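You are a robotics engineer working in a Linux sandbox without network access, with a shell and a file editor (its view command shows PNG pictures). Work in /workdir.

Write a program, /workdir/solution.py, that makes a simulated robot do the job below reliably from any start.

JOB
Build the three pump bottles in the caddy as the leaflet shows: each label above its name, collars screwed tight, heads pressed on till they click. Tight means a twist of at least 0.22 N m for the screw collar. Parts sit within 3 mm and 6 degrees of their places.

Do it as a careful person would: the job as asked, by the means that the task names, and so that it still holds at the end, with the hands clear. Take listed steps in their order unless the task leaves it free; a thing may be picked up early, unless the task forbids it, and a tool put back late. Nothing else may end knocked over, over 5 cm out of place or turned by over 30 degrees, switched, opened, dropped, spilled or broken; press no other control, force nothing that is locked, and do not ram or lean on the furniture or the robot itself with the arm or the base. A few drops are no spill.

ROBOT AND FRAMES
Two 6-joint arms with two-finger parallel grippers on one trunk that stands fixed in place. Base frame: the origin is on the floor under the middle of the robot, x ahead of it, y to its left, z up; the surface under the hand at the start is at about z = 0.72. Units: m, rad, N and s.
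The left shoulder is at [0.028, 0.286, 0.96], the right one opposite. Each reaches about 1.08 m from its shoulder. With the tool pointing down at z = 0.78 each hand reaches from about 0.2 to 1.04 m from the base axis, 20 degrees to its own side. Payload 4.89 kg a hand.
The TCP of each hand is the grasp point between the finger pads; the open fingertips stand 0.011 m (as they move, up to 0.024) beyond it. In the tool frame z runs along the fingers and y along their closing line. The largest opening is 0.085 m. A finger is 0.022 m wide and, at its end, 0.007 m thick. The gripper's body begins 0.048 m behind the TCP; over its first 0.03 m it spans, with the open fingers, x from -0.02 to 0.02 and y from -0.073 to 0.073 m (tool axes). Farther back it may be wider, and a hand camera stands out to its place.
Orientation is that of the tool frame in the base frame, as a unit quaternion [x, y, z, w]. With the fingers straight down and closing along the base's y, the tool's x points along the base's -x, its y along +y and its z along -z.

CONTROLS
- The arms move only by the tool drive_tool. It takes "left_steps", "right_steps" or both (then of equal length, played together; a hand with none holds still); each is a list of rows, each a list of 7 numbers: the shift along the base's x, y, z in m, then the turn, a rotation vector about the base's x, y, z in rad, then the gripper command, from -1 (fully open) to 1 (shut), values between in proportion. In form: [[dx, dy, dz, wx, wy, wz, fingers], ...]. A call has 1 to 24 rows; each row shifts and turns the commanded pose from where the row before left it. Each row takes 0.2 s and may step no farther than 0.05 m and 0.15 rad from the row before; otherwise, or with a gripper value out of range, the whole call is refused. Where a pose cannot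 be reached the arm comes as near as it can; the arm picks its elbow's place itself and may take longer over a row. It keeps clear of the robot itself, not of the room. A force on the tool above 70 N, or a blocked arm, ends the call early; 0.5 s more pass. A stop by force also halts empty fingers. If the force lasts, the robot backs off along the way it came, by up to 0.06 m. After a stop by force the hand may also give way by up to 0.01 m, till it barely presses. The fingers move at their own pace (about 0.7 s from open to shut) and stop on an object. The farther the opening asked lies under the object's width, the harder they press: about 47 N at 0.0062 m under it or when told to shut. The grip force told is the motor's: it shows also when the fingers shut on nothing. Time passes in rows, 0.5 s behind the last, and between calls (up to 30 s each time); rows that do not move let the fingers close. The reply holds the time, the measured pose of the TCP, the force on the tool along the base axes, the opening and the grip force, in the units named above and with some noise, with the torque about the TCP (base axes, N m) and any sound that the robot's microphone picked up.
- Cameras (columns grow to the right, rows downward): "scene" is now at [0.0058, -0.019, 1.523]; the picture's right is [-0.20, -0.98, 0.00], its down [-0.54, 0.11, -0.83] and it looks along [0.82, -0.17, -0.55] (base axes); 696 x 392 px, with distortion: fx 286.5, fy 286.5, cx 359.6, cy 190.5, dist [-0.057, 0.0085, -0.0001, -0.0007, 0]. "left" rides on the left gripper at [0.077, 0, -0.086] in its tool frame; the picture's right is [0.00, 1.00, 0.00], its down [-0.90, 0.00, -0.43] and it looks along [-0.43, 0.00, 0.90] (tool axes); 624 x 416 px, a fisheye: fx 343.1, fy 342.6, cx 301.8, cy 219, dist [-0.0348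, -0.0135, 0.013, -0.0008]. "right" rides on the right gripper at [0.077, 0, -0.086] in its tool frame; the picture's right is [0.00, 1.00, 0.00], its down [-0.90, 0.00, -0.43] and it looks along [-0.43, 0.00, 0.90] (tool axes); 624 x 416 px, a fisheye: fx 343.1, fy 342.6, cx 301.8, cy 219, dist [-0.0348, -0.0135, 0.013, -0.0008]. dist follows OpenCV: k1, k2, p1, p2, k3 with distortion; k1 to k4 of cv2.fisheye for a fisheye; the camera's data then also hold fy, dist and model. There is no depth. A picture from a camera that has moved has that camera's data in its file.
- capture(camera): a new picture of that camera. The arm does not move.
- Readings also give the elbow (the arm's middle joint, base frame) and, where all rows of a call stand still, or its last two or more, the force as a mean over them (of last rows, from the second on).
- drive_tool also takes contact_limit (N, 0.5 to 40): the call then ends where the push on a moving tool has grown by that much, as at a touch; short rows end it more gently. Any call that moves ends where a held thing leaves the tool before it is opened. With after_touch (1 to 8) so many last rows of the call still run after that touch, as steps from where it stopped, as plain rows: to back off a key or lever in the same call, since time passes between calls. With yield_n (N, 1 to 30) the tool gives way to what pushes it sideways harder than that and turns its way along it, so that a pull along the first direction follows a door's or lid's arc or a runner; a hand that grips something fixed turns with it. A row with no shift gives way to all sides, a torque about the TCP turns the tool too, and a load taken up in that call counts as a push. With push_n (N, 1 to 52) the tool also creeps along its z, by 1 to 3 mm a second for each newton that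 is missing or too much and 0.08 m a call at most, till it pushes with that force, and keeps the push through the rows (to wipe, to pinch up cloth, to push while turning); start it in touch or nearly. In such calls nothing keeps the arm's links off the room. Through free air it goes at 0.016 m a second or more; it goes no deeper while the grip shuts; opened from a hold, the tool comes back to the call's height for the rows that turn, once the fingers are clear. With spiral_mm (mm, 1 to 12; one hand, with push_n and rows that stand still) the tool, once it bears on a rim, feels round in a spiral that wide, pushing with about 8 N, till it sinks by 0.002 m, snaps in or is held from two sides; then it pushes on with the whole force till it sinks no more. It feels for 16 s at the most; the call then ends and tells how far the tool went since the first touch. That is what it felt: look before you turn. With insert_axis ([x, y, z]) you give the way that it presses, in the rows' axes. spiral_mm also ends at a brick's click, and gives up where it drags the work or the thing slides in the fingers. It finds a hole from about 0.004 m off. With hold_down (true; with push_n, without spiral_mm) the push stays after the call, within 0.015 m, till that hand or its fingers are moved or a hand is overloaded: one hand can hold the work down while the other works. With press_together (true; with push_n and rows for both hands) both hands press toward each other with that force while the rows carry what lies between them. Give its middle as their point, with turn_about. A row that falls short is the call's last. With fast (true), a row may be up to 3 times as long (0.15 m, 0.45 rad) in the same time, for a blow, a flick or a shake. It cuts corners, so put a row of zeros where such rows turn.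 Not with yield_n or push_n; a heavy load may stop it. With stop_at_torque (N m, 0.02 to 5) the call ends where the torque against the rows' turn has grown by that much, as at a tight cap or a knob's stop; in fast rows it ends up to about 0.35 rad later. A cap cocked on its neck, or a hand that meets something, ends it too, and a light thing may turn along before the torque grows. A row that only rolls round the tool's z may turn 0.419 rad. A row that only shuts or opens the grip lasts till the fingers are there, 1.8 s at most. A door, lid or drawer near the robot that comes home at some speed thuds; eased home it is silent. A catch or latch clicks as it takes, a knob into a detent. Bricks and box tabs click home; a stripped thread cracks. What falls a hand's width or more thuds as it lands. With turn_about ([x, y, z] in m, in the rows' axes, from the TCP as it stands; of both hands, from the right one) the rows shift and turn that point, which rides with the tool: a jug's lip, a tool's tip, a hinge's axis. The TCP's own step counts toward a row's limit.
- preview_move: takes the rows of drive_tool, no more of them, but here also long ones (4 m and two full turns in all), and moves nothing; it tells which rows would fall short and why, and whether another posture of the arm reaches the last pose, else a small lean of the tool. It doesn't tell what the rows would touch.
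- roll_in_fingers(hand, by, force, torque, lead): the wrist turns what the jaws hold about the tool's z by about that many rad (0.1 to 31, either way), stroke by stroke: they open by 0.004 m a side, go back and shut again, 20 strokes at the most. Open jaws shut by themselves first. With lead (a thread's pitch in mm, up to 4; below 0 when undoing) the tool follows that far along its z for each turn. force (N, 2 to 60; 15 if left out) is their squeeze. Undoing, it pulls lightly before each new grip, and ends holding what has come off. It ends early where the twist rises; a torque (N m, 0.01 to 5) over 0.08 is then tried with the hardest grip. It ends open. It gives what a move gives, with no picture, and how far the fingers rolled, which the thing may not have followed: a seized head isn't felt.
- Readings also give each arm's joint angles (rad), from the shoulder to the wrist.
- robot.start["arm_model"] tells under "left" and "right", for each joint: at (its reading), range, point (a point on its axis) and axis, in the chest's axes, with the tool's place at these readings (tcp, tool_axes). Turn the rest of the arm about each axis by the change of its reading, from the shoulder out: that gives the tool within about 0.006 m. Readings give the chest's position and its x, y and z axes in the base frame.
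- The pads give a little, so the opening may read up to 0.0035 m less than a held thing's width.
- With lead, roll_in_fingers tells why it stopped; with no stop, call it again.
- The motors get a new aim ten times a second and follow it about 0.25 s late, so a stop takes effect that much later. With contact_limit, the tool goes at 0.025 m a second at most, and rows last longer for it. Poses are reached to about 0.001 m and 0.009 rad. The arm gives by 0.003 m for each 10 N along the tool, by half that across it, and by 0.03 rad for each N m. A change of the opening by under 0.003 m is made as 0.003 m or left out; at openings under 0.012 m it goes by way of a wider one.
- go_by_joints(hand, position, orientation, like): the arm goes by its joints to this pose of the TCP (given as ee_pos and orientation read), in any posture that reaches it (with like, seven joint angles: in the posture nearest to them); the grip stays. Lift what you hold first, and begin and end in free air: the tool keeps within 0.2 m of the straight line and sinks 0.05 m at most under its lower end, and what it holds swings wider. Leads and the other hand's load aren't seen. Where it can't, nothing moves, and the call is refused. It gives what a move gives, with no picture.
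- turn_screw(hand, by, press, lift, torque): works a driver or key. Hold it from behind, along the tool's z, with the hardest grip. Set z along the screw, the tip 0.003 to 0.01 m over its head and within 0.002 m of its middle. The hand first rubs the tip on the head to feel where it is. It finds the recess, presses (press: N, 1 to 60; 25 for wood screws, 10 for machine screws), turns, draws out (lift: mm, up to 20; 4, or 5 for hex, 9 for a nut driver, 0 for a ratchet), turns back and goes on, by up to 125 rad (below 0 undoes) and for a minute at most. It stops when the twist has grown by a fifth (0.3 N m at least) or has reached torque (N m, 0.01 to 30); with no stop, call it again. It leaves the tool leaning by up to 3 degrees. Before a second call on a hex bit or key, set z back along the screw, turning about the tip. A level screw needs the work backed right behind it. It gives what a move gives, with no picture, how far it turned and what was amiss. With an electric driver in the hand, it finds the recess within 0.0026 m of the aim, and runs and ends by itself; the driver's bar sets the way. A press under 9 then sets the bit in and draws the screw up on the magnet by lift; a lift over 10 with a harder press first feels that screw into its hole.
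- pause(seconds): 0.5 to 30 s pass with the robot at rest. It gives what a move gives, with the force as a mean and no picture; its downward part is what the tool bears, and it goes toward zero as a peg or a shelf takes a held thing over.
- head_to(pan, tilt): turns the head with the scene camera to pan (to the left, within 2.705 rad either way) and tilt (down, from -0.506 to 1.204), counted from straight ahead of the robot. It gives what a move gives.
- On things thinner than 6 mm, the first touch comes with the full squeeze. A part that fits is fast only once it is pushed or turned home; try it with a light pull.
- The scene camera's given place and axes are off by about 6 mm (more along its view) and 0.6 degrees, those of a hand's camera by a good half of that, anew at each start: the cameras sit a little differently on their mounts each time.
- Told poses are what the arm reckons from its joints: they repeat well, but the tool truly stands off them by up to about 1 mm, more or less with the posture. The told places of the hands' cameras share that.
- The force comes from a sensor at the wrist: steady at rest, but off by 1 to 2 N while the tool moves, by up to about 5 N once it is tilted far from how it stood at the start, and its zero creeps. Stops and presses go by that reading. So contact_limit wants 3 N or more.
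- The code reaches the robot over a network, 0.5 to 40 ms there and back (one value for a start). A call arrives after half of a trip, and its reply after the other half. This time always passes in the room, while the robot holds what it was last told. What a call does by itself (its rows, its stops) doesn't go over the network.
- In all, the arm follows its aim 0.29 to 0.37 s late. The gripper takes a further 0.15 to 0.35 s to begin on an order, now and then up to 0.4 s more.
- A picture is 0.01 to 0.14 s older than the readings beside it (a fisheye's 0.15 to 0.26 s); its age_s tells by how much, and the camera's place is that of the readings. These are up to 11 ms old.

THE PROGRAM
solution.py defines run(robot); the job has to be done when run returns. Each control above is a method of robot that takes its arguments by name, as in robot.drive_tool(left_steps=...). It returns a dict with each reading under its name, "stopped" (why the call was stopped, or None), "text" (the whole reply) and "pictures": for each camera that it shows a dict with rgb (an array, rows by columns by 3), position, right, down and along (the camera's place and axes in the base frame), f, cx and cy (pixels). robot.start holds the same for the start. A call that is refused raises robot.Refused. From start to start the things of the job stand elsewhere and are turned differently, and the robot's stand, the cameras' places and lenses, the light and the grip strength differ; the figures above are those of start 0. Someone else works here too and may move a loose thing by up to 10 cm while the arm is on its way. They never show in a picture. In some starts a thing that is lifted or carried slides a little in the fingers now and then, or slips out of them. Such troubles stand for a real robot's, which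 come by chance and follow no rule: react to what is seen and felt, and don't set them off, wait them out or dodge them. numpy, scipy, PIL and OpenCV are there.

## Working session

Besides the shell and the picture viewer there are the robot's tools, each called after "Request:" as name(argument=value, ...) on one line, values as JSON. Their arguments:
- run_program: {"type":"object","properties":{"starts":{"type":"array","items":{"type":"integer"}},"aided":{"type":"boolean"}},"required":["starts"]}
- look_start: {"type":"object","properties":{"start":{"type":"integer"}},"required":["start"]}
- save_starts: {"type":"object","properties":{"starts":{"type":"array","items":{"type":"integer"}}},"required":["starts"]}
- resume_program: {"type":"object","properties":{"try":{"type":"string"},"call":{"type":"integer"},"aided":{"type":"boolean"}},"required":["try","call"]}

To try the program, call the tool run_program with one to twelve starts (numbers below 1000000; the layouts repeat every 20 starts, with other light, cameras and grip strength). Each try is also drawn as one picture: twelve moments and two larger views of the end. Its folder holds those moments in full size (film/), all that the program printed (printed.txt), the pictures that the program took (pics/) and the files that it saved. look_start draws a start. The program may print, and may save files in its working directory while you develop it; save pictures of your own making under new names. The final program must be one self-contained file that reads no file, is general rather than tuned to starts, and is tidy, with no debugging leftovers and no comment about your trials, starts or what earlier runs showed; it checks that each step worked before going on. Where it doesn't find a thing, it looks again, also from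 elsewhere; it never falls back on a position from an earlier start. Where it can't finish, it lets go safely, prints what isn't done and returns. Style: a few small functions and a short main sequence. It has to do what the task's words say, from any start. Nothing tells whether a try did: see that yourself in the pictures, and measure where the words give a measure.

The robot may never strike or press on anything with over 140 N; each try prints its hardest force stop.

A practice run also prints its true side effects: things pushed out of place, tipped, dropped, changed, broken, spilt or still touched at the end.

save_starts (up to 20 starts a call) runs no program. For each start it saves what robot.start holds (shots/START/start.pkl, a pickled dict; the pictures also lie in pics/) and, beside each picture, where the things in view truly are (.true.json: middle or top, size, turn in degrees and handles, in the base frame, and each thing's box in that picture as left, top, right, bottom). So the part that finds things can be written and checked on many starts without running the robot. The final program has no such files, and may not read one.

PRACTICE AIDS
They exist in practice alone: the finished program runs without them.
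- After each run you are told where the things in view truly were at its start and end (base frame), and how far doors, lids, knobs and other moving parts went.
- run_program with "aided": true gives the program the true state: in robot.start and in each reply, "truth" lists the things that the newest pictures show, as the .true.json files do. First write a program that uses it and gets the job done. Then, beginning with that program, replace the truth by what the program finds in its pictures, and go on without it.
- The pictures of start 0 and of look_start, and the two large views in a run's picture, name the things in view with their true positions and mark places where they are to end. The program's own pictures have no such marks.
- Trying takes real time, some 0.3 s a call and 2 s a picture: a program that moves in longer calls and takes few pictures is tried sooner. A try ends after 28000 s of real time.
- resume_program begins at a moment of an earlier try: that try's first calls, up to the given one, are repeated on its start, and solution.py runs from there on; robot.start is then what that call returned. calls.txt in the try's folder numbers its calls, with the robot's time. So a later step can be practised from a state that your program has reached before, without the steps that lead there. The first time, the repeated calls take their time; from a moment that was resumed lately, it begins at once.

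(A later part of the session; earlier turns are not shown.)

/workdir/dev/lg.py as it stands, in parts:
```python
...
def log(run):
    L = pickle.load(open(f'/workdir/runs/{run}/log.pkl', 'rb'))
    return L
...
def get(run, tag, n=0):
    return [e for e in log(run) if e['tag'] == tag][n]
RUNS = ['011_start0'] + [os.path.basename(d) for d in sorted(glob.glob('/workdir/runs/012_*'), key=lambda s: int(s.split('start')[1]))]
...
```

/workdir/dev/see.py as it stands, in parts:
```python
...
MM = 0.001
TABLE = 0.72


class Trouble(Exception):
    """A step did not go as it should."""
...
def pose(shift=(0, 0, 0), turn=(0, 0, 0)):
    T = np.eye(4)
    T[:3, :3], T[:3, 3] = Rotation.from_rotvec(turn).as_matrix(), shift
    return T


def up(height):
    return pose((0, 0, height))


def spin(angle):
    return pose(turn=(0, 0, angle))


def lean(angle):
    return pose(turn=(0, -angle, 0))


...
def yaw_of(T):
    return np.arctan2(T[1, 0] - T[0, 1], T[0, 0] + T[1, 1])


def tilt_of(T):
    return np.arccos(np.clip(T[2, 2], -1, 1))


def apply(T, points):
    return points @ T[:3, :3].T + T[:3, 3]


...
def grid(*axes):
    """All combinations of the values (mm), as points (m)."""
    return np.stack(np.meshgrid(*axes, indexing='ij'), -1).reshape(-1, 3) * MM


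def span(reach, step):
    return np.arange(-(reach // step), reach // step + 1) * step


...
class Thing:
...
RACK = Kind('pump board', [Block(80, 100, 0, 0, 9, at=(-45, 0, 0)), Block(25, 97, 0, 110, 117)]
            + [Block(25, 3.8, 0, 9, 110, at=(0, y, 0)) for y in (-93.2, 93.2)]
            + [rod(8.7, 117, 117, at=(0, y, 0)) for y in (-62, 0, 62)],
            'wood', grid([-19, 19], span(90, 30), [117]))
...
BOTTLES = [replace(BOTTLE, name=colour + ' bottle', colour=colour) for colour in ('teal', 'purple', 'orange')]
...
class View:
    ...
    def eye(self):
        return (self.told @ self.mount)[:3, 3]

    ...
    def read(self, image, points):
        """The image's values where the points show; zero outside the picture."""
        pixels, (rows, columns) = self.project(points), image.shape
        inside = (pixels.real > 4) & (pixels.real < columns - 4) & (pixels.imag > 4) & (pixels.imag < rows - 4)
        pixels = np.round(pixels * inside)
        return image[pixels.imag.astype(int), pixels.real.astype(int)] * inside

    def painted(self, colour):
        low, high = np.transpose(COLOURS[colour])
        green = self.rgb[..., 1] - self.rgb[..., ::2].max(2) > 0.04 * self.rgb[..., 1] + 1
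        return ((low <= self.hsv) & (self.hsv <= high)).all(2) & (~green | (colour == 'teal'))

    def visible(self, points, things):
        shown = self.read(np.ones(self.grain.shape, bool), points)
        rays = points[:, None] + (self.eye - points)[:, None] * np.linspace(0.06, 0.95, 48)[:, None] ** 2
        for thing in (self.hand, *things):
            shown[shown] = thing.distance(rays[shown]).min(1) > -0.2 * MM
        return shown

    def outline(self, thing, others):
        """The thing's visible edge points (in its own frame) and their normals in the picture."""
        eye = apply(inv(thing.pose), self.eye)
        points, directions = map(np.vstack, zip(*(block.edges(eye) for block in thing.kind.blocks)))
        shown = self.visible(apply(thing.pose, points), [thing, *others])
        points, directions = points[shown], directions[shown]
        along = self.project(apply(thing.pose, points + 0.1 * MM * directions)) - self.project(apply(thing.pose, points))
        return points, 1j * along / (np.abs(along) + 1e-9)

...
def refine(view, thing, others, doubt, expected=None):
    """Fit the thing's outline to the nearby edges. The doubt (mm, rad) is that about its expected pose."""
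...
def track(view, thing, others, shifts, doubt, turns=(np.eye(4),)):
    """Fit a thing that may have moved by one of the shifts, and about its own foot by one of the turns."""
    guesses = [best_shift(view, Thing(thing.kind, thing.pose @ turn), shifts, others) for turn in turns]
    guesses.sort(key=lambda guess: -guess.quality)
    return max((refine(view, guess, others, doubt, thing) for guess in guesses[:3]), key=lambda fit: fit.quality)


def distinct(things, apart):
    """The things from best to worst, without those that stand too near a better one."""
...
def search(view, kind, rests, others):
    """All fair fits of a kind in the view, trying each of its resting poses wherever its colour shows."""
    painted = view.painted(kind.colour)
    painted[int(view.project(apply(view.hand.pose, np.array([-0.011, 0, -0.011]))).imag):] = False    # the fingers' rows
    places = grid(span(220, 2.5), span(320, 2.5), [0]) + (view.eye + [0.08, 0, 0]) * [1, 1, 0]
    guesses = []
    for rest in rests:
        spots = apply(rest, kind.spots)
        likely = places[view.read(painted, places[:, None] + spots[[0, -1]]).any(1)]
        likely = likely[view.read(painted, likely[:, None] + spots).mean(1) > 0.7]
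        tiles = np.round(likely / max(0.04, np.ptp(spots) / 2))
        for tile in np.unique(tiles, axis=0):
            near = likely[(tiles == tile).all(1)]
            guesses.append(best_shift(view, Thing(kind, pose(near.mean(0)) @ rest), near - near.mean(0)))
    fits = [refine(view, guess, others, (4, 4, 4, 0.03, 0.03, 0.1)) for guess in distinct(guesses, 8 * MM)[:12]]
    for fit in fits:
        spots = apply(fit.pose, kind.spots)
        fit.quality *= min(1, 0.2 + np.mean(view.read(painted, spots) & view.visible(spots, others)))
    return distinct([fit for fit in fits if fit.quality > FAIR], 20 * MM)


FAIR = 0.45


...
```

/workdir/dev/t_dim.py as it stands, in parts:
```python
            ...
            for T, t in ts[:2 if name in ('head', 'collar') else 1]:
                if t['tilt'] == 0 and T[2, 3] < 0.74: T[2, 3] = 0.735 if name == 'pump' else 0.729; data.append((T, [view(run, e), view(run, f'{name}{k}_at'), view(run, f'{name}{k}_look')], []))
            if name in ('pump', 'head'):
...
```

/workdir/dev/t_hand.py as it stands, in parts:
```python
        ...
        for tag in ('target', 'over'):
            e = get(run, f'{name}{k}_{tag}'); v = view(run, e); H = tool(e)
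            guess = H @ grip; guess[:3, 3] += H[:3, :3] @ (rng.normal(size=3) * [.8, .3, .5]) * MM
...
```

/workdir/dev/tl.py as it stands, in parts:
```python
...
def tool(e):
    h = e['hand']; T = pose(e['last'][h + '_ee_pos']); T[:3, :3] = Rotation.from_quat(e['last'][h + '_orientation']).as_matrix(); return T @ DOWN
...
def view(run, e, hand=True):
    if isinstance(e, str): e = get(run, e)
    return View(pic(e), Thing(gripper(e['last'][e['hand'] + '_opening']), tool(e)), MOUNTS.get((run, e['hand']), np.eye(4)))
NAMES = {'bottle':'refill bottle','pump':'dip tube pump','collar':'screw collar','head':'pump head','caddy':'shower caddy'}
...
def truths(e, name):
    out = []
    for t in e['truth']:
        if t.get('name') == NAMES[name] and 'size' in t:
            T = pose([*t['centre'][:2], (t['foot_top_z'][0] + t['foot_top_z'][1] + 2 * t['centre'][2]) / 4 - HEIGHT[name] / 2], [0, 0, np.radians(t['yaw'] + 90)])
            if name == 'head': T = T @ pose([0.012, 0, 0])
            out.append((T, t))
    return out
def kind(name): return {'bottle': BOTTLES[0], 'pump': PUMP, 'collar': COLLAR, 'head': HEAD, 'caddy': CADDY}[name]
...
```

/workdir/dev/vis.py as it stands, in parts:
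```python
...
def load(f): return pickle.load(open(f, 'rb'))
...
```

View /workdir/start0/pics/000_scene.png

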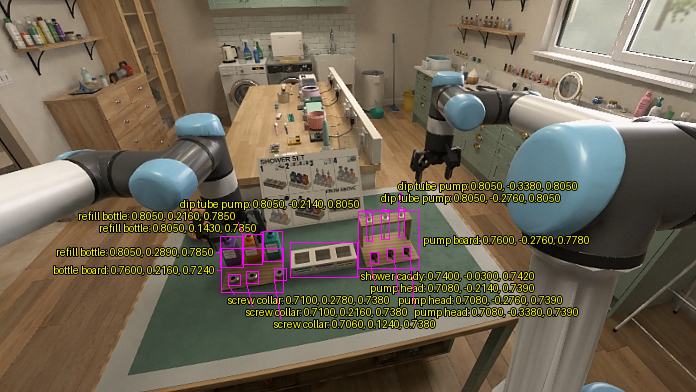

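```bash
cd /workdir; python dev/lg.py 012_start16 0.8 3 survey side side:1 bottle1_hover bottle1_at bottle1_over pump1_hover pump1_at pump1_over collar-1_hover collar-1_over head1_hover; cat runs/012_start16/printed.txt | head -70
```

```text
{'stopped': None, 'text': 'every row is in reach', 'every row is in reach': ''}
{'stopped': None, 'text': 'left hand would fall short: row 1 (row 1: joint 3 at its end (1 is at the shoulder); short by 0.344 m and 0.0 rad; no clear posture reaches the last pose from here)', 'left hand would fall short': 'row 1 (row 1: joint 3 at its end (1 is at the shoulder); short by 0.344 m and 0.0 rad; no clear posture reaches the last pose from here)'}
bottle1_ tilt 0
bottle1_ grip t=71.4 p=[0.805, 0.1435, 0.816] yaw=0.004 F=[-1.0, 0.1, 2.5] Mz=0.0 w=0.0499 []
bottle1_ down t=85.0 p=[0.7399, 0.0441, 0.819] yaw=-0.004 F=[0.0, 0.2, 1.3] Mz=-0.01 w=0.0499 ['stopped in row 14 (left hand): the force on the tool changed']
   -> ['refill bottle', [0.74, 0.044, 0.788], [0.05, 0.05, 0.113], -90.0, 0, [0.732, 0.845]]
bottle-1_ tilt 0.25
bottle-1_ grip t=106.7 p=[0.8054, 0.2162, 0.8156] yaw=-0.001 F=[-0.4, 0.3, 1.1] Mz=0.0 w=0.0499 []
  !! SLID bottle-1_lift [ 0.1 -1.1  2.7] -90.0 0 0.0499
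  !! SLID bottle-1_target [ 0.5 -0.3  2.8] -90.0 0 0.0499
  !! SLID bottle-1_over [-0.1 -0.2  2.6] -90.0 0 0.0499
bottle-1_ down t=120.8 p=[0.7406, -0.1041, 0.8208] yaw=0.001 F=[-0.4, 0.4, 1.9] Mz=-0.01 w=0.0499 ['stopped in row 14 (left hand): the force on the tool changed']
bottle-1_ down t=121.9 p=[0.7405, -0.1041, 0.8208] yaw=0.001 F=[0.2, -0.1, 1.2] Mz=-0.01 w=0.0499 ['stopped in row 3 (left hand): the force on the tool changed ']
bottle-1_ down t=123.0 p=[0.7405, -0.1041, 0.8208] yaw=0.001 F=[-0.2, 0.1, 1.5] Mz=-0.01 w=0.0499 ['stopped in row 3 (left hand): the force on the tool changed ']
   -> ['refill bottle', [0.741, -0.104, 0.788], [0.05, 0.05, 0.113], -90.0, 0, [0.732, 0.845]]
bottle0_ tilt 0
bottle0_ grip t=145.6 p=[0.8056, 0.2885, 0.8152] yaw=0.002 F=[-0.5, 0.0, 0.2] Mz=0.0 w=0.0499 []
bottle0_ down t=160.3 p=[0.7396, -0.0298, 0.8182] yaw=0.002 F=[-0.2, 0.0, 1.2] Mz=-0.01 w=0.0499 ['stopped in row 14 (left hand): the force on the tool changed']
   -> ['refill bottle', [0.739, -0.029, 0.788], [0.05, 0.05, 0.113], -90.0, 0, [0.732, 0.845]]
pump1_ tilt 0.25
pump1_ grip t=185.8 p=[0.8044, -0.2139, 0.8684] yaw=0.003 F=[0.2, 0.3, -0.2] Mz=0.0 w=0.0141 []
pump1_ down t=204.3 p=[0.7398, 0.0442, 0.8765] yaw=0.004 F=[-0.3, -0.4, 1.2] Mz=-0.01 w=0.0141 ['stopped in row 7 (right hand): the force on the tool changed']
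   -> ['dip tube pump', [0.74, 0.044, 0.813], [0.026, 0.026, 0.14], -90.0, 0, [0.743, 0.883]]
pump0_ tilt 0
pump0_ grip t=224.8 p=[0.8049, -0.2761, 0.8663] yaw=-0.006 F=[-0.2, -0.8, -0.2] Mz=0.02 w=0.0141 []
pump0_ down t=243.4 p=[0.7402, -0.0299, 0.8741] yaw=0.002 F=[-0.5, -0.1, 0.7] Mz=0.02 w=0.0141 ['stopped in row 8 (right hand): the force on the tool changed']
   -> ['dip tube pump', [0.74, -0.03, 0.813], [0.026, 0.026, 0.14], -90.0, 0, [0.743, 0.883]]
pump-1_ tilt 0
pump-1_ grip t=264.4 p=[0.805, -0.3381, 0.8664] yaw=-0.006 F=[-0.4, -0.2, 0.3] Mz=0.01 w=0.0141 []
pump-1_ down t=282.7 p=[0.7399, -0.1044, 0.8745] yaw=0.002 F=[-0.1, 0.0, 0.4] Mz=0.02 w=0.0141 ['stopped in row 7 (right hand): the force on the tool changed']
   -> ['dip tube pump', [0.74, -0.104, 0.813], [0.026, 0.026, 0.14], -89.0, 0, [0.743, 0.883]]
collar-1_ tilt 0.25
  !! touched t=306.7 p=[0.6857, 0.1197, 0.7524] yaw=-1.576 F=[-1.6, 0.0, 1.7] Mz=0.03 w=0.0484 ['stopped in row 12 (left hand): the force on the tool changed']
collar-1_ grip t=309.9 p=[0.6861, 0.1198, 0.754] yaw=-1.576 F=[1.3, -0.2, 4.2] Mz=-0.01 w=0.0376 []
  !! SLID collar-1_lift [-0.4  0.5 -0.8] -115.0 25 0.0376
  !! SLID collar-1_target [-0.4  0.3  0.1] -24.0 25 0.0376
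  !! SLID collar-1_over [-0.3  0.6 -0.3] -25.0 25 0.0376
collar-1_ down t=324.2 p=[0.7402, -0.1044, 0.8846] yaw=0.007 F=[-0.4, 0.6, 1.7] Mz=-0.03 w=0.0376 ['stopped in row 12 (left hand): the force on the tool changed']
collar-1_ down t=325.3 p=[0.7402, -0.1045, 0.8846] yaw=0.007 F=[-0.2, 0.7, 1.5] Mz=-0.04 w=0.0376 ['stopped in row 3 (left hand): the force on the tool changed ']
collar-1_ down t=326.4 p=[0.7402, -0.1047, 0.8846] yaw=0.007 F=[-0.3, 0.6, 2.1] Mz=-0.04 w=0.0376 ['stopped in row 3 (left hand): the force on the tool changed ']
   loose [ 0.74  -0.104  0.865]
roll t=415.4 p=[0.7399, -0.1036, 0.8582] yaw=-2.439 F=[-0.7, 0.1, -0.5] Mz=0.02 w=0.0548 ['fingers rolled: 18.151', 'strokes: 7']
   -> ['screw collar', [0.74, -0.104, 0.842], [0.035, 0.035, 0.018], 11.0, 0, [0.833, 0.851]]
collar0_ tilt 0
collar0_ grip t=444.1 p=[0.7096, 0.2159, 0.7535] yaw=0.004 F=[-0.3, -0.1, 0.8] Mz=-0.03 w=0.0348 []
collar0_ down t=458.1 p=[0.74, -0.0302, 0.865] yaw=-0.004 F=[-0.2, -0.1, 1.5] Mz=-0.02 w=0.0348 ['stopped in row 16 (left hand): the force on the tool changed']
   loose [ 0.741 -0.03   0.849]
roll t=546.1 p=[0.7396, -0.0307, 0.8602] yaw=-0.401 F=[0.3, 0.3, 0.6] Mz=-0.03 w=0.0519 ['fingers rolled: 15.83', 'strokes: 8', 'stopped: the twist at the wrist rose to the torque asked for']
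   -> ['screw collar', [0.74, -0.03, 0.842], [0.035, 0.035, 0.018], 82.0, 0, [0.833, 0.851]]
collar1_ tilt 0
collar1_ grip t=564.8 p=[0.7097, 0.278, 0.7537] yaw=-0.000 F=[-0.2, 0.4, 1.3] Mz=-0.02 w=0.0348 []
collar1_ down t=580.1 p=[0.7401, 0.0431, 0.8654] yaw=-0.000 F=[0.0, 0.2, 1.7] Mz=-0.02 w=0.0348 ['stopped in row 17 (left hand): the force on the tool changed']
   loose [0.741 0.043 0.849]
roll t=668.5 p=[0.7405, 0.0437, 0.8607] yaw=-0.399 F=[-0.4, 0.5, 0.6] Mz=-0.04 w=0.0519 ['fingers rolled: 15.987', 'strokes: 8', 'stopped: the twist at the wrist rose to the torque asked for']
   -> ['screw collar', [0.74, 0.044, 0.842], [0.035, 0.035, 0.018], 82.0, 0, [0.833, 0.851]]
head1_ tilt 0
head1_ grip t=693.5 p=[0.7194, -0.2144, 0.7552] yaw=-0.006 F=[-0.2, -0.8, -0.7] Mz=0.04 w=0.024 []
head1_ down t=705.6 p=[0.7403, 0.0439, 0.9072] yaw=-0.004 F=[-0.2, -0.5, -0.5] Mz=0.04 w=0.024 ['stopped in row 6 (right hand): the force on the tool changed']
  !! 708.7 [0.7406 0.0445 0.901 ] 0.024 ['heard: snap']
push t=708.7 p=[0.7406, 0.0445, 0.901] yaw=-0.004 F=[-3.2, -2.1, 19.2] Mz=0.01 w=0.024 ['heard: snap']
   part [0.74  0.044 0.884]
touch t=720.5 p=[0.7397, 0.0438, 0.9179] yaw=0.002 F=[-0.5, -0.9, 0.6] Mz=0.02 w=0.0 ['stopped in row 9 (right hand): the force on the tool changed']
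press t=724.2 p=[0.7402, 0.0443, 0.9174] yaw=0.002 F=[-8.3, -3.5, 48.1] Mz=0.0 w=0.0 []
   -> ['pump head', [0.728, 0.045, 0.884], [0.024, 0.048, 0.019], -90.0, 0, [0.875, 0.894]]
head0_ tilt 0
head0_ grip t=741.9 p=[0.7205, -0.2759, 0.7545] yaw=-0.002 F=[-0.1, 0.2, -0.2] Mz=0.04 w=0.024 []
head0_ down t=754.9 p=[0.7398, -0.0292, 0.9069] yaw=-0.002 F=[-0.2, 0.1, 0.1] Mz=0.01 w=0.024 ['stopped in row 6 (right hand): the force on the tool changed']
push t=757.9 p=[0.7402, -0.0286, 0.905] yaw=-0.002 F=[-3.5, -2.2, 20.0] Mz=0.02 w=0.024 []
   part [ 0.739 -0.029  0.889]
touch t=771.0 p=[0.7394, -0.0288, 0.9224] yaw=-0.004 F=[-0.7, -0.8, 0.7] Mz=0.02 w=0.0 ['stopped in row 8 (right hand): the force on the tool changed']
```

View /workdir/pics/m.png

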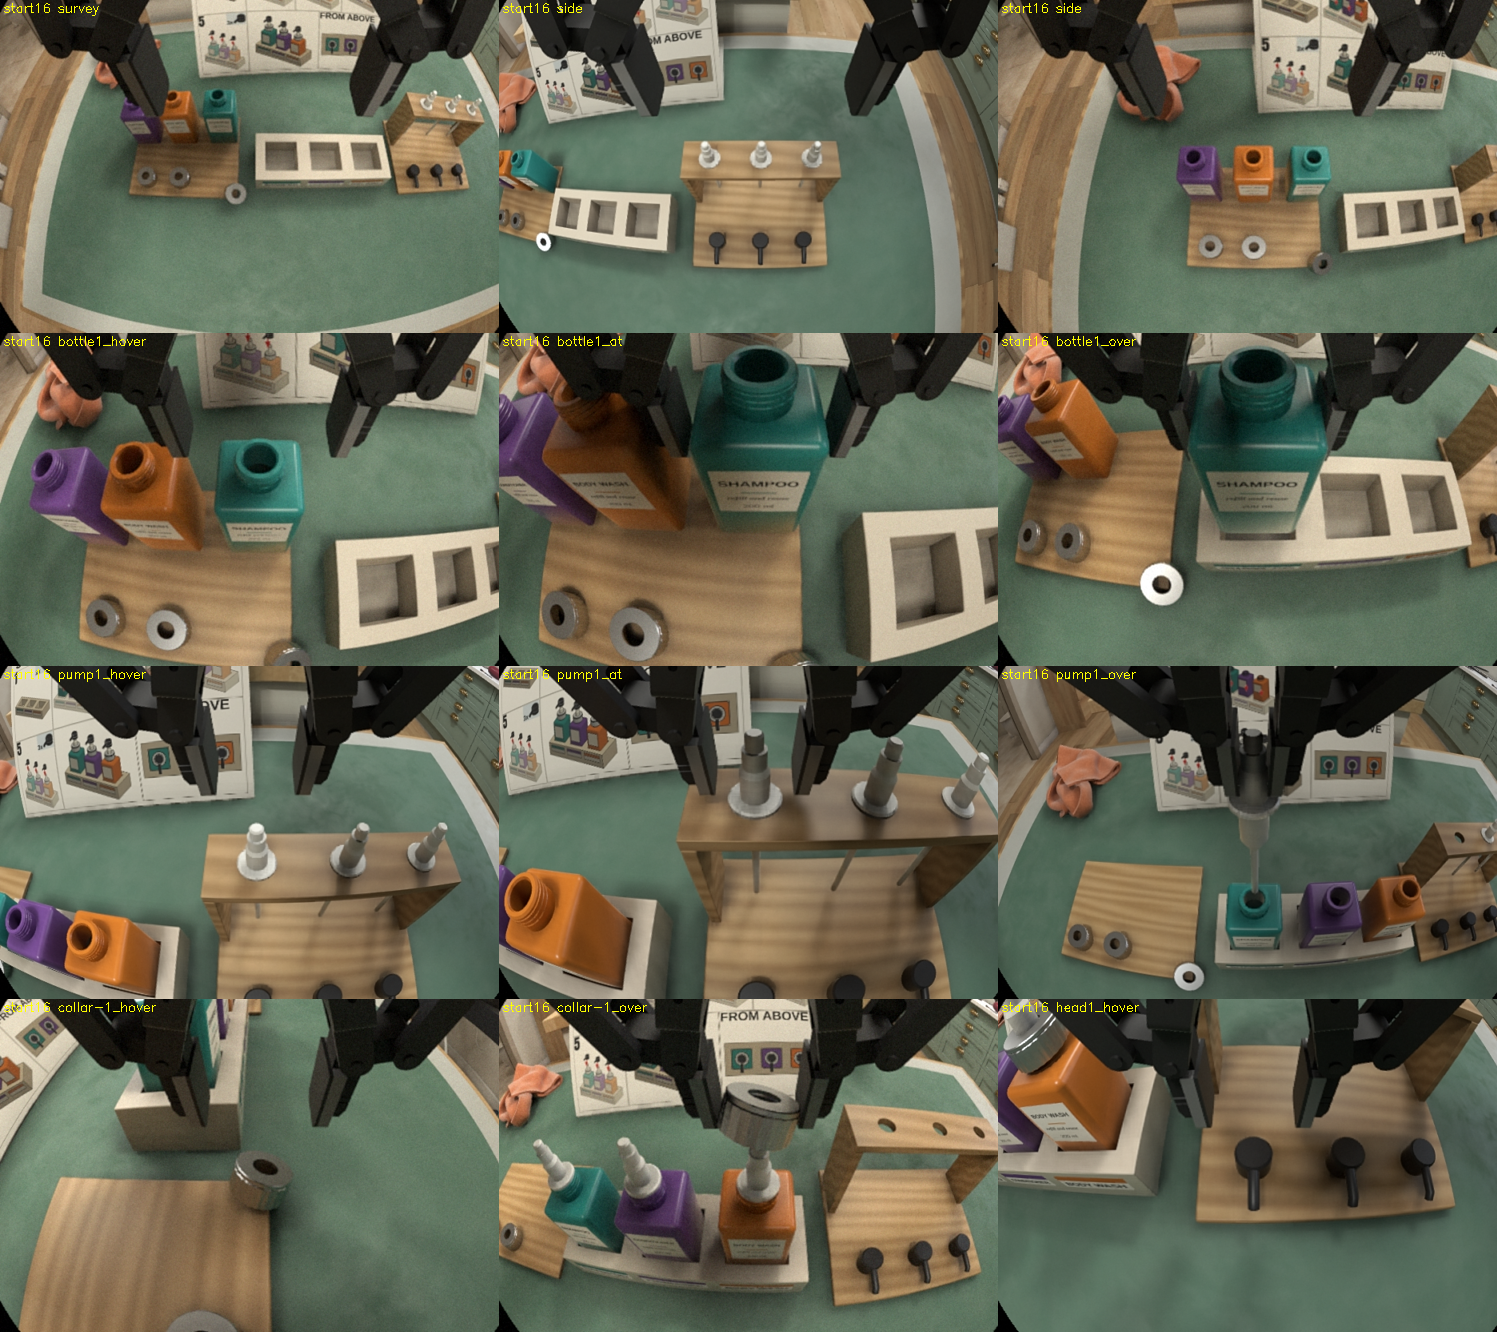

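```bash
cd /workdir; grep -h "LOST" -B3 -A4 runs/012*/printed.txt | cut -c1-420; python - <<'E'
import sys; sys.path.insert(0,'dev')
from tl import *
L=log('012_start16')
for e in L[:12]:
    h=e['hand']; print(e['tag'],h,round(yaw_of(tool(e)),2),e['last'][h+'_joint angles'])
print(L[20]['last'].keys())
print(L[20]['last']['text'])
E
cat runs/017*/ev.txt | cut -c1-300 | head; grep -rh "as much as was asked" runs/00[5-9]*/printed.txt | head -2 | cut -c1-500
```

```text
head1_ tilt 0
head1_ grip t=663.1 p=[0.621, -0.2642, 0.7555] yaw=-0.006 F=[-0.1, -0.6, 0.0] Mz=0.0 w=0.0241 []
  !! 666.2 [ 0.6199 -0.2642  0.9384] 0.0 ['stopped in row 8 (right hand): the held thing left the tool; the commanded pose is now the measured one']
  !! LOST stopped in row 8 (right hand): the held thing left the tool; the commanded pose is now the measured one t=666.2 p=[0.6199, -0.2642, 0.9384] yaw=-0.006 F=[-0.1, 0.5, -0.9] Mz=0.01 w=0.0 ['stopped in row 8 (right hand): the held thing left the tool;']
  !!  [{'name': 'pump head', 'centre': [0.646, -0.267, 0.739], 'size': [0.024, 0.048, 0.019], 'yaw': -40.0, 'tilt': 0, 'foot_top_z': [0.729, 0.748]}, {'name': 'pump head', 'centre': [0.608, -0.326, 0.739], 'size': [0.024, 0.048, 0.019], 'yaw': -90.0, 'tilt': 0, 'foot_top_z': [0.729, 0.748]}, {'name': 'pump head', 'centre': [0.608, -0.388, 0.739], 'size': [0.024, 0.048, 0.019], 'yaw': -90.0, 'tilt': 0, 'foot_top_z': [
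  !!  [{'name': 'pump head', 'centre': [0.646, -0.267, 0.739], 'size': [0.024, 0.048, 0.019], 'yaw': -40.0, 'tilt': 0, 'foot_top_z': [0.729, 0.748]}, {'name': 'pump head', 'centre': [0.608, -0.326, 0.739], 'size': [0.024, 0.048, 0.019], 'yaw': -90.0, 'tilt': 0, 'foot_top_z': [0.729, 0.748]}, {'name': 'pump head', 'centre': [0.608, -0.388, 0.739], 'size': [0.024, 0.048, 0.019], 'yaw': -90.0, 'tilt': 0, 'foot_top_z': [
survey left 0.0 [0.339, 0.363, 0.0, 1.299, 1.662, 1.571, 0.339]
side right 0.0 [0.024, 0.475, 0.0, 1.213, 1.688, 1.571, 0.024]
cal right -1.5 [0.372, 0.773, 0.0, 1.005, 1.773, 1.567, 1.868]
cal right 1.5 [0.251, 0.651, 0.0, 1.218, 1.869, 1.567, -1.246]
cal right 0.01 [0.333, 0.611, 0.0, 1.283, 1.894, 1.576, 0.325]
cal right 0.0 [0.415, 0.609, 0.0, 1.827, 2.944, 1.775, 0.36]
side left -0.0 [0.112, 0.517, 0.0, 1.15, 1.663, 1.574, 0.112]
cal left 1.5 [0.44, 0.866, 0.0, 0.838, 1.702, 1.571, 1.939]
cal left -1.5 [0.328, 0.724, 0.0, 1.093, 1.815, 1.567, -1.169]
cal left -0.0 [0.41, 0.686, 0.0, 1.159, 1.847, 1.573, 0.407]
cal left 0.0 [0.508, 0.668, 0.0, 1.705, 2.864, 1.827, 0.447]
bottle1_look left -0.01 [0.18, 0.867, 0.0, 0.84, 1.705, 1.569, 0.175]
dict_keys(['stopped', 'text', 'time', 'left_ee_pos', 'left_orientation', 'left_ft_force', 'left_mean force', 'left_moment', 'left_opening', 'left_gripper_force', 'left_joint angles', 'left_elbow', 'right_ee_pos', 'right_orientation', 'right_ft_force', 'right_mean force', 'right_moment', 'right_opening', 'right_gripper_force', 'right_joint angles', 'right_elbow', 'chest position', 'chest axes', 'head pan, tilt'])
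time: 95.7
left_ee_pos: [0.8356, 0.2154, 0.9402]
left_orientation: [-0.001, 1.0, 0.003, 0.001]
left_ft_force: [-0.2, -0.2, 0.0]
left_mean force: [-0.29, -0.25, 0.18]
left_moment: [0.01, -0.03, 0.0]
left_opening: 0.0851
left_gripper_force: 0.0
left_joint angles: [0.091, 0.803, 0.0, 0.955, 1.759, 1.576, 0.093]
left_elbow: [0.364, 0.385, 1.255]
right_ee_pos: [0.4993, -0.4503, 1.0199]
right_orientation: [0.003, 1.0, -0.001, 0.001]
right_ft_force: [-0.5, 0.1, -0.6]
right_mean force: [-0.49, -0.05, -0.36]
right_moment: [-0.02, -0.05, 0.01]
right_opening: 0.0851
right_gripper_force: 0.0
right_joint angles: [-0.377, -0.127, 0.0, 2.009, 1.883, 1.571, -0.374]
right_elbow: [0.012, -0.394, 1.382]
chest position: [-0.0001, 0.0001, 0.9599]
chest axes: [[1.0, 0.0, 0.0], [0.0, 1.0, 0.0], [0.0, 0.0, 1.0]]
head pan, tilt: [-0.068, 0.764]
  !! 823.8 [ 0.7404 -0.0551  0.9173] 0.0 ['heard: snap']
STOP stopped in row 10 (left hand): the force on the tool changed by as much as was asked; the commanded pose now lies on the row's line, as far along as the tool got
down t=15.1 p=[0.6408, 0.0945, 0.8185] yaw=0.006 F=[1.1, -0.6, -0.1] M=[0.05, 0.14, -0.02] w=0.05 gf=42.7 ["stopped in row 10 (left hand): the force on the tool changed by as much as was asked; the commanded pose now lies on the row's line, as far along as the tool got"]
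```

```bash
cd /workdir; sed -n '/^def run/,$p' runs/017*/solution.py; cat runs/017*/out.txt | cut -c1-200 | head -60; head -30 runs/017*/calls.txt | cut -c1-200
```

```text
def run(robot):
    h = Hand(robot, 'right'); h.g = 1
    def st(tag):
        ts = h.snap(tag); a = near(ts, 'pump head', h.p)[2]; b = near(ts, 'dip tube pump', h.p)[2]
        P(tag, (h.p * 1000).round(1), h.o['right_ft_force'], h.w, a['centre'], a['foot_top_z'], a['yaw'], a['tilt'], b['centre'], b['yaw'], b['tilt'])
    try:
        h.shift([0, 0, -0.02], step=0.002, contact_limit=3); st('touch')
        h.shift([0, 0, -0.022], step=0.001, contact_limit=28); P('   ', h.o['right_ft_force'], h.p, h.extra()); st('after push')
        h.grip(0.036); st('open')
        h.shift([0, 0, 0.03]); h.grip(0)
        h.shift([0, 0, -0.025], step=0.003, contact_limit=5); st('top touch')
        h.drive([[0] * 6] * 15, push_n=48); P('   ', h.o['right_ft_force'], h.p, h.extra()); st('pressed')
        h.shift([0, 0, 0.04]); h.grip(0.036); h.go(np.array([h.p[0], h.p[1], 0.902]), h.R); h.grip(0); st('regrip')
        for i in range(4):
            h.shift([0, 0, 0], [0, 0, -0.04]); P('   ', h.o['right_moment'], yaw_of(h.R)); st('turn')
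        h.grip(0.036); st('open')
    finally:
        pickle.dump(LOG, open('log.pkl', 'wb'))
touch [740.2 -55.4 909. ] [-0.7, 0.2, 0.3] 0.024 [0.729, -0.055, 0.892] [0.882, 0.902] -90.0 0 [0.741, -0.055, 0.813] -90.0 0
    [-0.2, -0.2, 0.9] [ 0.7405 -0.0551  0.9052] ["stopped in row 21 (right hand): the force on the tool changed by as much as was asked; the commanded pose now lies on the row's line, as far along as 
after push [739.6 -54.8 905.3] [0.1, 0.2, -0.1] 0.024 [0.728, -0.055, 0.888] [0.879, 0.898] -90.0 1 [0.741, -0.055, 0.813] -90.0 0
open [739.6 -55.  904.4] [-0.2, 0.3, 0.3] 0.0355 [0.729, -0.055, 0.888] [0.879, 0.898] -90.0 0 [0.741, -0.055, 0.813] -90.0 0
top touch [740.1 -55.6 921.6] [-0.3, 0.6, 0.8] 0.0 [0.729, -0.055, 0.888] [0.879, 0.898] -90.0 0 [0.741, -0.055, 0.813] -90.0 0
    [-6.7, -3.9, 49.5] [ 0.7404 -0.0551  0.9173] ['heard: snap']
pressed [740.3 -55.  917.3] [-6.3, -3.6, 49.1] 0.0 [0.729, -0.054, 0.884] [0.874, 0.894] -90.0 0 [0.742, -0.054, 0.813] -90.0 0
regrip [739.6 -55.8 902.4] [-0.2, 0.6, -0.3] 0.024 [0.729, -0.055, 0.885] [0.875, 0.894] -89.0 0 [0.741, -0.055, 0.813] -90.0 0
    [-0.03, 0.07, 0.1] -0.03200574349048202
turn [739.4 -55.7 902.4] [-1.0, 0.5, 0.0] 0.024 [0.729, -0.055, 0.885] [0.875, 0.894] -91.0 0 [0.741, -0.055, 0.813] -92.0 1
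    [-0.05, 0.0, 0.12] -0.07405708638364845
turn [740.2 -55.5 902.6] [-1.6, 0.6, 0.3] 0.024 [0.73, -0.054, 0.885] [0.875, 0.895] -94.0 0 [0.741, -0.055, 0.813] -93.0 1
    [-0.06, -0.02, 0.12] -0.11409824881688883
turn [739.7 -55.3 902.6] [-1.1, 0.6, 0.6] 0.024 [0.73, -0.054, 0.885] [0.875, 0.895] -96.0 0 [0.741, -0.055, 0.813] -93.0 1
    [-0.07, -0.03, 0.12] -0.1481679372905929
turn [739.7 -55.3 902.5] [-1.2, 1.1, 2.6] 0.024 [0.729, -0.053, 0.885] [0.875, 0.895] -98.0 0 [0.741, -0.055, 0.813] -93.0 1
open [739.7 -55.5 902. ] [-0.2, 0.6, -0.1] 0.0355 [0.728, -0.052, 0.884] [0.875, 0.894] -98.0 1 [0.74, -0.054, 0.813] -93.0 0
1 0.0 s preview_move
2 0.1 s preview_move
3 1.6 s drive_tool
4 3.7 s drive_tool
5 5.2 s drive_tool
6 6.2 s pause
7 6.2 s capture
8 7.1 s drive_tool
9 9.8 s drive_tool
10 12.4 s drive_tool
11 13.4 s pause
12 13.4 s capture
13 16.4 s drive_tool
14 17.4 s pause
15 17.4 s capture
16 20.3 s drive_tool
17 23.1 s drive_tool
18 24.1 s pause
19 24.2 s capture
20 27.1 s drive_tool
21 28.1 s pause
22 28.1 s capture
23 29.6 s drive_tool
24 30.6 s pause
25 30.6 s capture
26 32.1 s drive_tool
27 33.0 s drive_tool
28 36.5 s drive_tool
29 39.0 s drive_tool
30 40.0 s pause
```

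```bash
cd /workdir; ls dev
```

```text
aided.py
aidlib.py
an1.py
an2.py
base.py
cal1.py
d1.txt
d2.txt
exp.sh
h0.pkl
h1.pkl
lg.py
meas.py
mont.py
mount6.pkl
mounts.pkl
see.py
see_v1.py
t_cal.py
t_col.py
t_dim.py
t_hand.py
t_hand_sum.py
t_ov.py
t_search.py
tl.py
vis.py
```

```bash
cd /workdir; python - <<'E'
s=open('dev/see.py').read()
s=s.replace("""TABLE = 0.72

""","""TABLE = 0.72
FAIR = 0.45     # the quality from which on a fit is believed

""",1)
s=s.replace("""    for fit in fits:
        spots = apply(fit.pose, kind.spots)
        fit.quality *= min(1, 0.2 + np.mean(view.read(painted, spots) & view.visible(spots, others)))
    return distinct([fit for fit in fits if fit.quality > FAIR], 20 * MM)


FAIR = 0.45
""","""    for fit in fits:
        fit.quality *= view.colour_match(fit, others)
    return distinct([fit for fit in fits if fit.quality > FAIR], 20 * MM)
""")
s=s.replace("""    def outline(self, thing, others):""","""    def colour_match(self, thing, others):
        spots = apply(thing.pose, thing.kind.spots)
        return min(1, 0.2 + np.mean(self.read(self.painted(thing.kind.colour), spots) & self.visible(spots, others)))

    def outline(self, thing, others):""")
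s=s.replace("""def apply(T, points):""","""def upright(T, height=None):
    return pose((*T[:2, 3], T[2, 3] if height is None else height), (0, 0, yaw_of(T)))


def apply(T, points):""")
open('dev/see.py','w').write(s)
E
cat > dev/t_pick.py <<'E'
from tl import *
import sys, collections
rng = np.random.default_rng(0)
TILTS = [spin(a) @ lean(0.43) @ spin(-a) for a in np.arange(8) * np.pi / 4]
def relocate(view, part, others, reach):
    turns = [np.eye(4)] if part.kind.round else [spin(a) for a in span(0.2, 0.05)]
    fit = track(view, part, others, grid(span(reach, 1.2), span(reach, 1.2), span(reach / 2, 3)), (5, 5, 5, 0.1, 0.1, 0.2), turns)
    t = tilt_of(fit.pose)
    if t < 0.1:
        fit = refine(view, Thing(part.kind, upright(fit.pose)), others, (3, 3, 3, 0.001, 0.001, 0.1))
    return fit, t
D = collections.defaultdict(list)
for run in RUNS[int(sys.argv[1])::2]:
    for name, k, tag in product(('bottle', 'pump', 'collar', 'head'), (1, 0, -1), ('look', 'hover', 'at')):
        try: e = get(run, f'{name}{k}_{tag}', -1); g = get(run, f'{name}{k}_at', -1)
        except IndexError: continue
        v = view(run, e); H = tool(g)
        T, t = min(truths(e, name), key=lambda t: np.linalg.norm(t[0][:2, 3] - H[:2, 3]))
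        if t['tilt'] > 3 or norm(T[:2, 3] - H[:2, 3]) > .01: continue
        others = [Thing(kind(n), X) for n in NAMES for X, _ in truths(e, n) if norm(X[:3, 3] - T[:3, 3]) > .01 and norm(X[:2, 3] - T[:2, 3]) < .15]
        K = kind(name)
        if name == 'bottle': K = max(BOTTLES, key=lambda b: v.colour_match(Thing(b, T), []))
        if name == 'pump':
            P = sorted(truths(get(run, 'side'), 'pump'), key=lambda t: -t[0][1, 3]); others.append(Thing(RACK, upright(P[1][0], TABLE)))
        s = {'look': 2.5, 'hover': 1.5, 'at': 1}[tag]
        t0 = time.time()
        fit, tilt = relocate(v, Thing(K, pose(rng.normal(size=3) * s * MM) @ T @ spin(rng.normal() * .02 * s * (not K.round))), others, {'look': 9, 'hover': 6, 'at': 4}[tag])
        dt = time.time() - t0
        top = up(K.ledge + .01)
        err = (fit.pose @ top - T @ top)[:3, 3] * 1e3
        fake, _ = relocate(v, Thing(K, pose(np.array([-1, 0, 0]) * {'bottle': .06}.get(name, .04) * (-1 if name in ('head', 'collar') else 1)) @ T), others, 6)
        D[name, tag].append([*err, np.degrees(yaw_of(fit.pose) - yaw_of(T)) * (not K.round), np.degrees(tilt), fit.quality, v.colour_match(fit, others), fake.quality, fake.quality * v.colour_match(fake, others), dt])
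pickle.dump(dict(D), open(f'p{sys.argv[1]}.pkl', 'wb'))
E
cd dev; export OMP_NUM_THREADS=1 OPENBLAS_NUM_THREADS=1; time (python t_pick.py 0 & python t_pick.py 1; wait); python - <<'E'
import pickle, numpy as np
np.set_printoptions(precision=2, suppress=True, linewidth=170)
A,B=[pickle.load(open(f'p{i}.pkl','rb')) for i in (0,1)]
print('x y z yaw tilt q colour fakeq fakeqc dt')
for k in A:
    a=np.array(A[k]+B[k]); print(k,len(a)); print('  med',np.median(a,0)); print('  min',a.min(0)); print('  max',a.max(0))
E
```

```text
x y z yaw tilt q colour fakeq fakeqc dt
('bottle', 'look') 39
  med [-0.06 -0.06  0.15 -0.16  0.35  0.62  1.    0.18  0.04  0.35]
  min [-1.03 -2.15 -1.06 -0.75  0.1   0.58  1.    0.12  0.02  0.29]
  max [1.47 2.83 1.43 0.32 0.61 0.69 1.   0.27 0.05 0.4 ]
('bottle', 'hover') 39
  med [ 0.02  0.02  0.54 -0.15  0.29  0.63  1.    0.2   0.04  0.3 ]
  min [-1.04 -1.71 -0.52 -0.6   0.06  0.57  0.7   0.1   0.02  0.25]
  max [1.36 3.11 1.27 0.36 0.65 0.72 1.   0.28 0.09 0.33]
('bottle', 'at') 39
  med [ 0.02  0.09  0.64 -0.01  0.2   0.61  0.95  0.16  0.04  0.25]
  min [-0.9  -1.81 -0.28 -0.39  0.02  0.55  0.2   0.1   0.02  0.21]
  max [1.35 3.45 1.15 0.25 0.48 0.69 1.   0.24 0.14 0.29]
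('pump', 'look') 39
  med [0.31 0.07 0.06 0.   0.55 0.62 1.   0.13 0.03 0.16]
  min [ -0.49  -1.26 -10.34   0.     0.11   0.25   0.58   0.06   0.01   0.13]
  max [7.73 2.26 2.4  0.   3.52 0.71 1.   0.21 0.04 0.18]
('pump', 'hover') 39
  med [ 0.92  0.05 -0.75  0.    1.13  0.6   1.    0.16  0.03  0.16]
  min [-0.07 -1.34 -1.94  0.    0.48  0.34  1.    0.07  0.01  0.13]
  max [2.02 2.21 0.38 0.   1.88 0.69 1.   0.21 0.06 0.19]
('pump', 'at') 39
  med [ 0.78  0.14 -0.22  0.    0.59  0.57  1.    0.15  0.03  0.16]
  min [-0.14 -1.15 -1.52 -0.    0.3   0.4   0.97  0.08  0.02  0.12]
  max [ 2.55  2.32  0.95 -0.    1.61  0.64  1.    0.22  0.07  0.18]
('collar', 'look') 38
  med [ 1.23 -0.11 -5.45  0.    5.8   0.84  1.    0.16  0.03  0.04]
  min [ 0.08 -1.34 -7.51  0.    0.46  0.75  1.    0.1   0.02  0.02]
  max [3.76 2.62 2.18 0.   6.87 0.92 1.   0.25 0.06 0.06]
('collar', 'hover') 38
  med [ 0.37  0.07 -0.21  0.    1.67  0.68  1.    0.15  0.03  0.05]
  min [-1.33 -1.28 -1.4   0.    1.04  0.61  1.    0.08  0.02  0.04]
  max [2.41 2.71 2.24 0.   3.24 0.72 1.   0.21 0.07 0.06]
('collar', 'at') 38
  med [0.61 0.15 0.3  0.   0.81 0.61 1.   0.15 0.03 0.04]
  min [-1.01 -1.47 -1.04  0.    0.27  0.55  1.    0.09  0.02  0.04]
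  max [1.94 3.01 2.64 0.   2.21 0.67 1.   0.25 0.08 0.06]
('head', 'look') 37
  med [ 0.6   0.2  -0.65  0.05  0.85  0.69  1.    0.16  0.06  0.24]
  min [-0.05 -1.25 -2.87 -0.53  0.22  0.62  0.91  0.12  0.02  0.19]
  max [1.66 2.2  2.88 0.77 1.63 0.74 1.   0.26 0.11 0.33]
('head', 'hover') 37
  med [ 0.81  0.04 -0.49  0.11  0.4   0.66  1.    0.12  0.04  0.22]
  min [ 0.06 -1.03 -1.47 -0.26  0.11  0.6   0.91  0.09  0.02  0.18]
  max [1.66 2.18 0.35 0.4  0.61 0.7  1.   0.21 0.11 0.3 ]
('head', 'at') 37
  med [0.55 0.16 0.38 0.1  0.4  0.66 1.   0.16 0.05 0.18]
  min [-0.09 -1.01 -0.37 -1.02  0.16  0.54  1.    0.07  0.02  0.15]
  max [1.42 2.47 1.05 0.36 0.83 0.74 1.   0.24 0.13 0.26]
real	1m47.339s
user	3m12.423s
sys	0m2.487s
```

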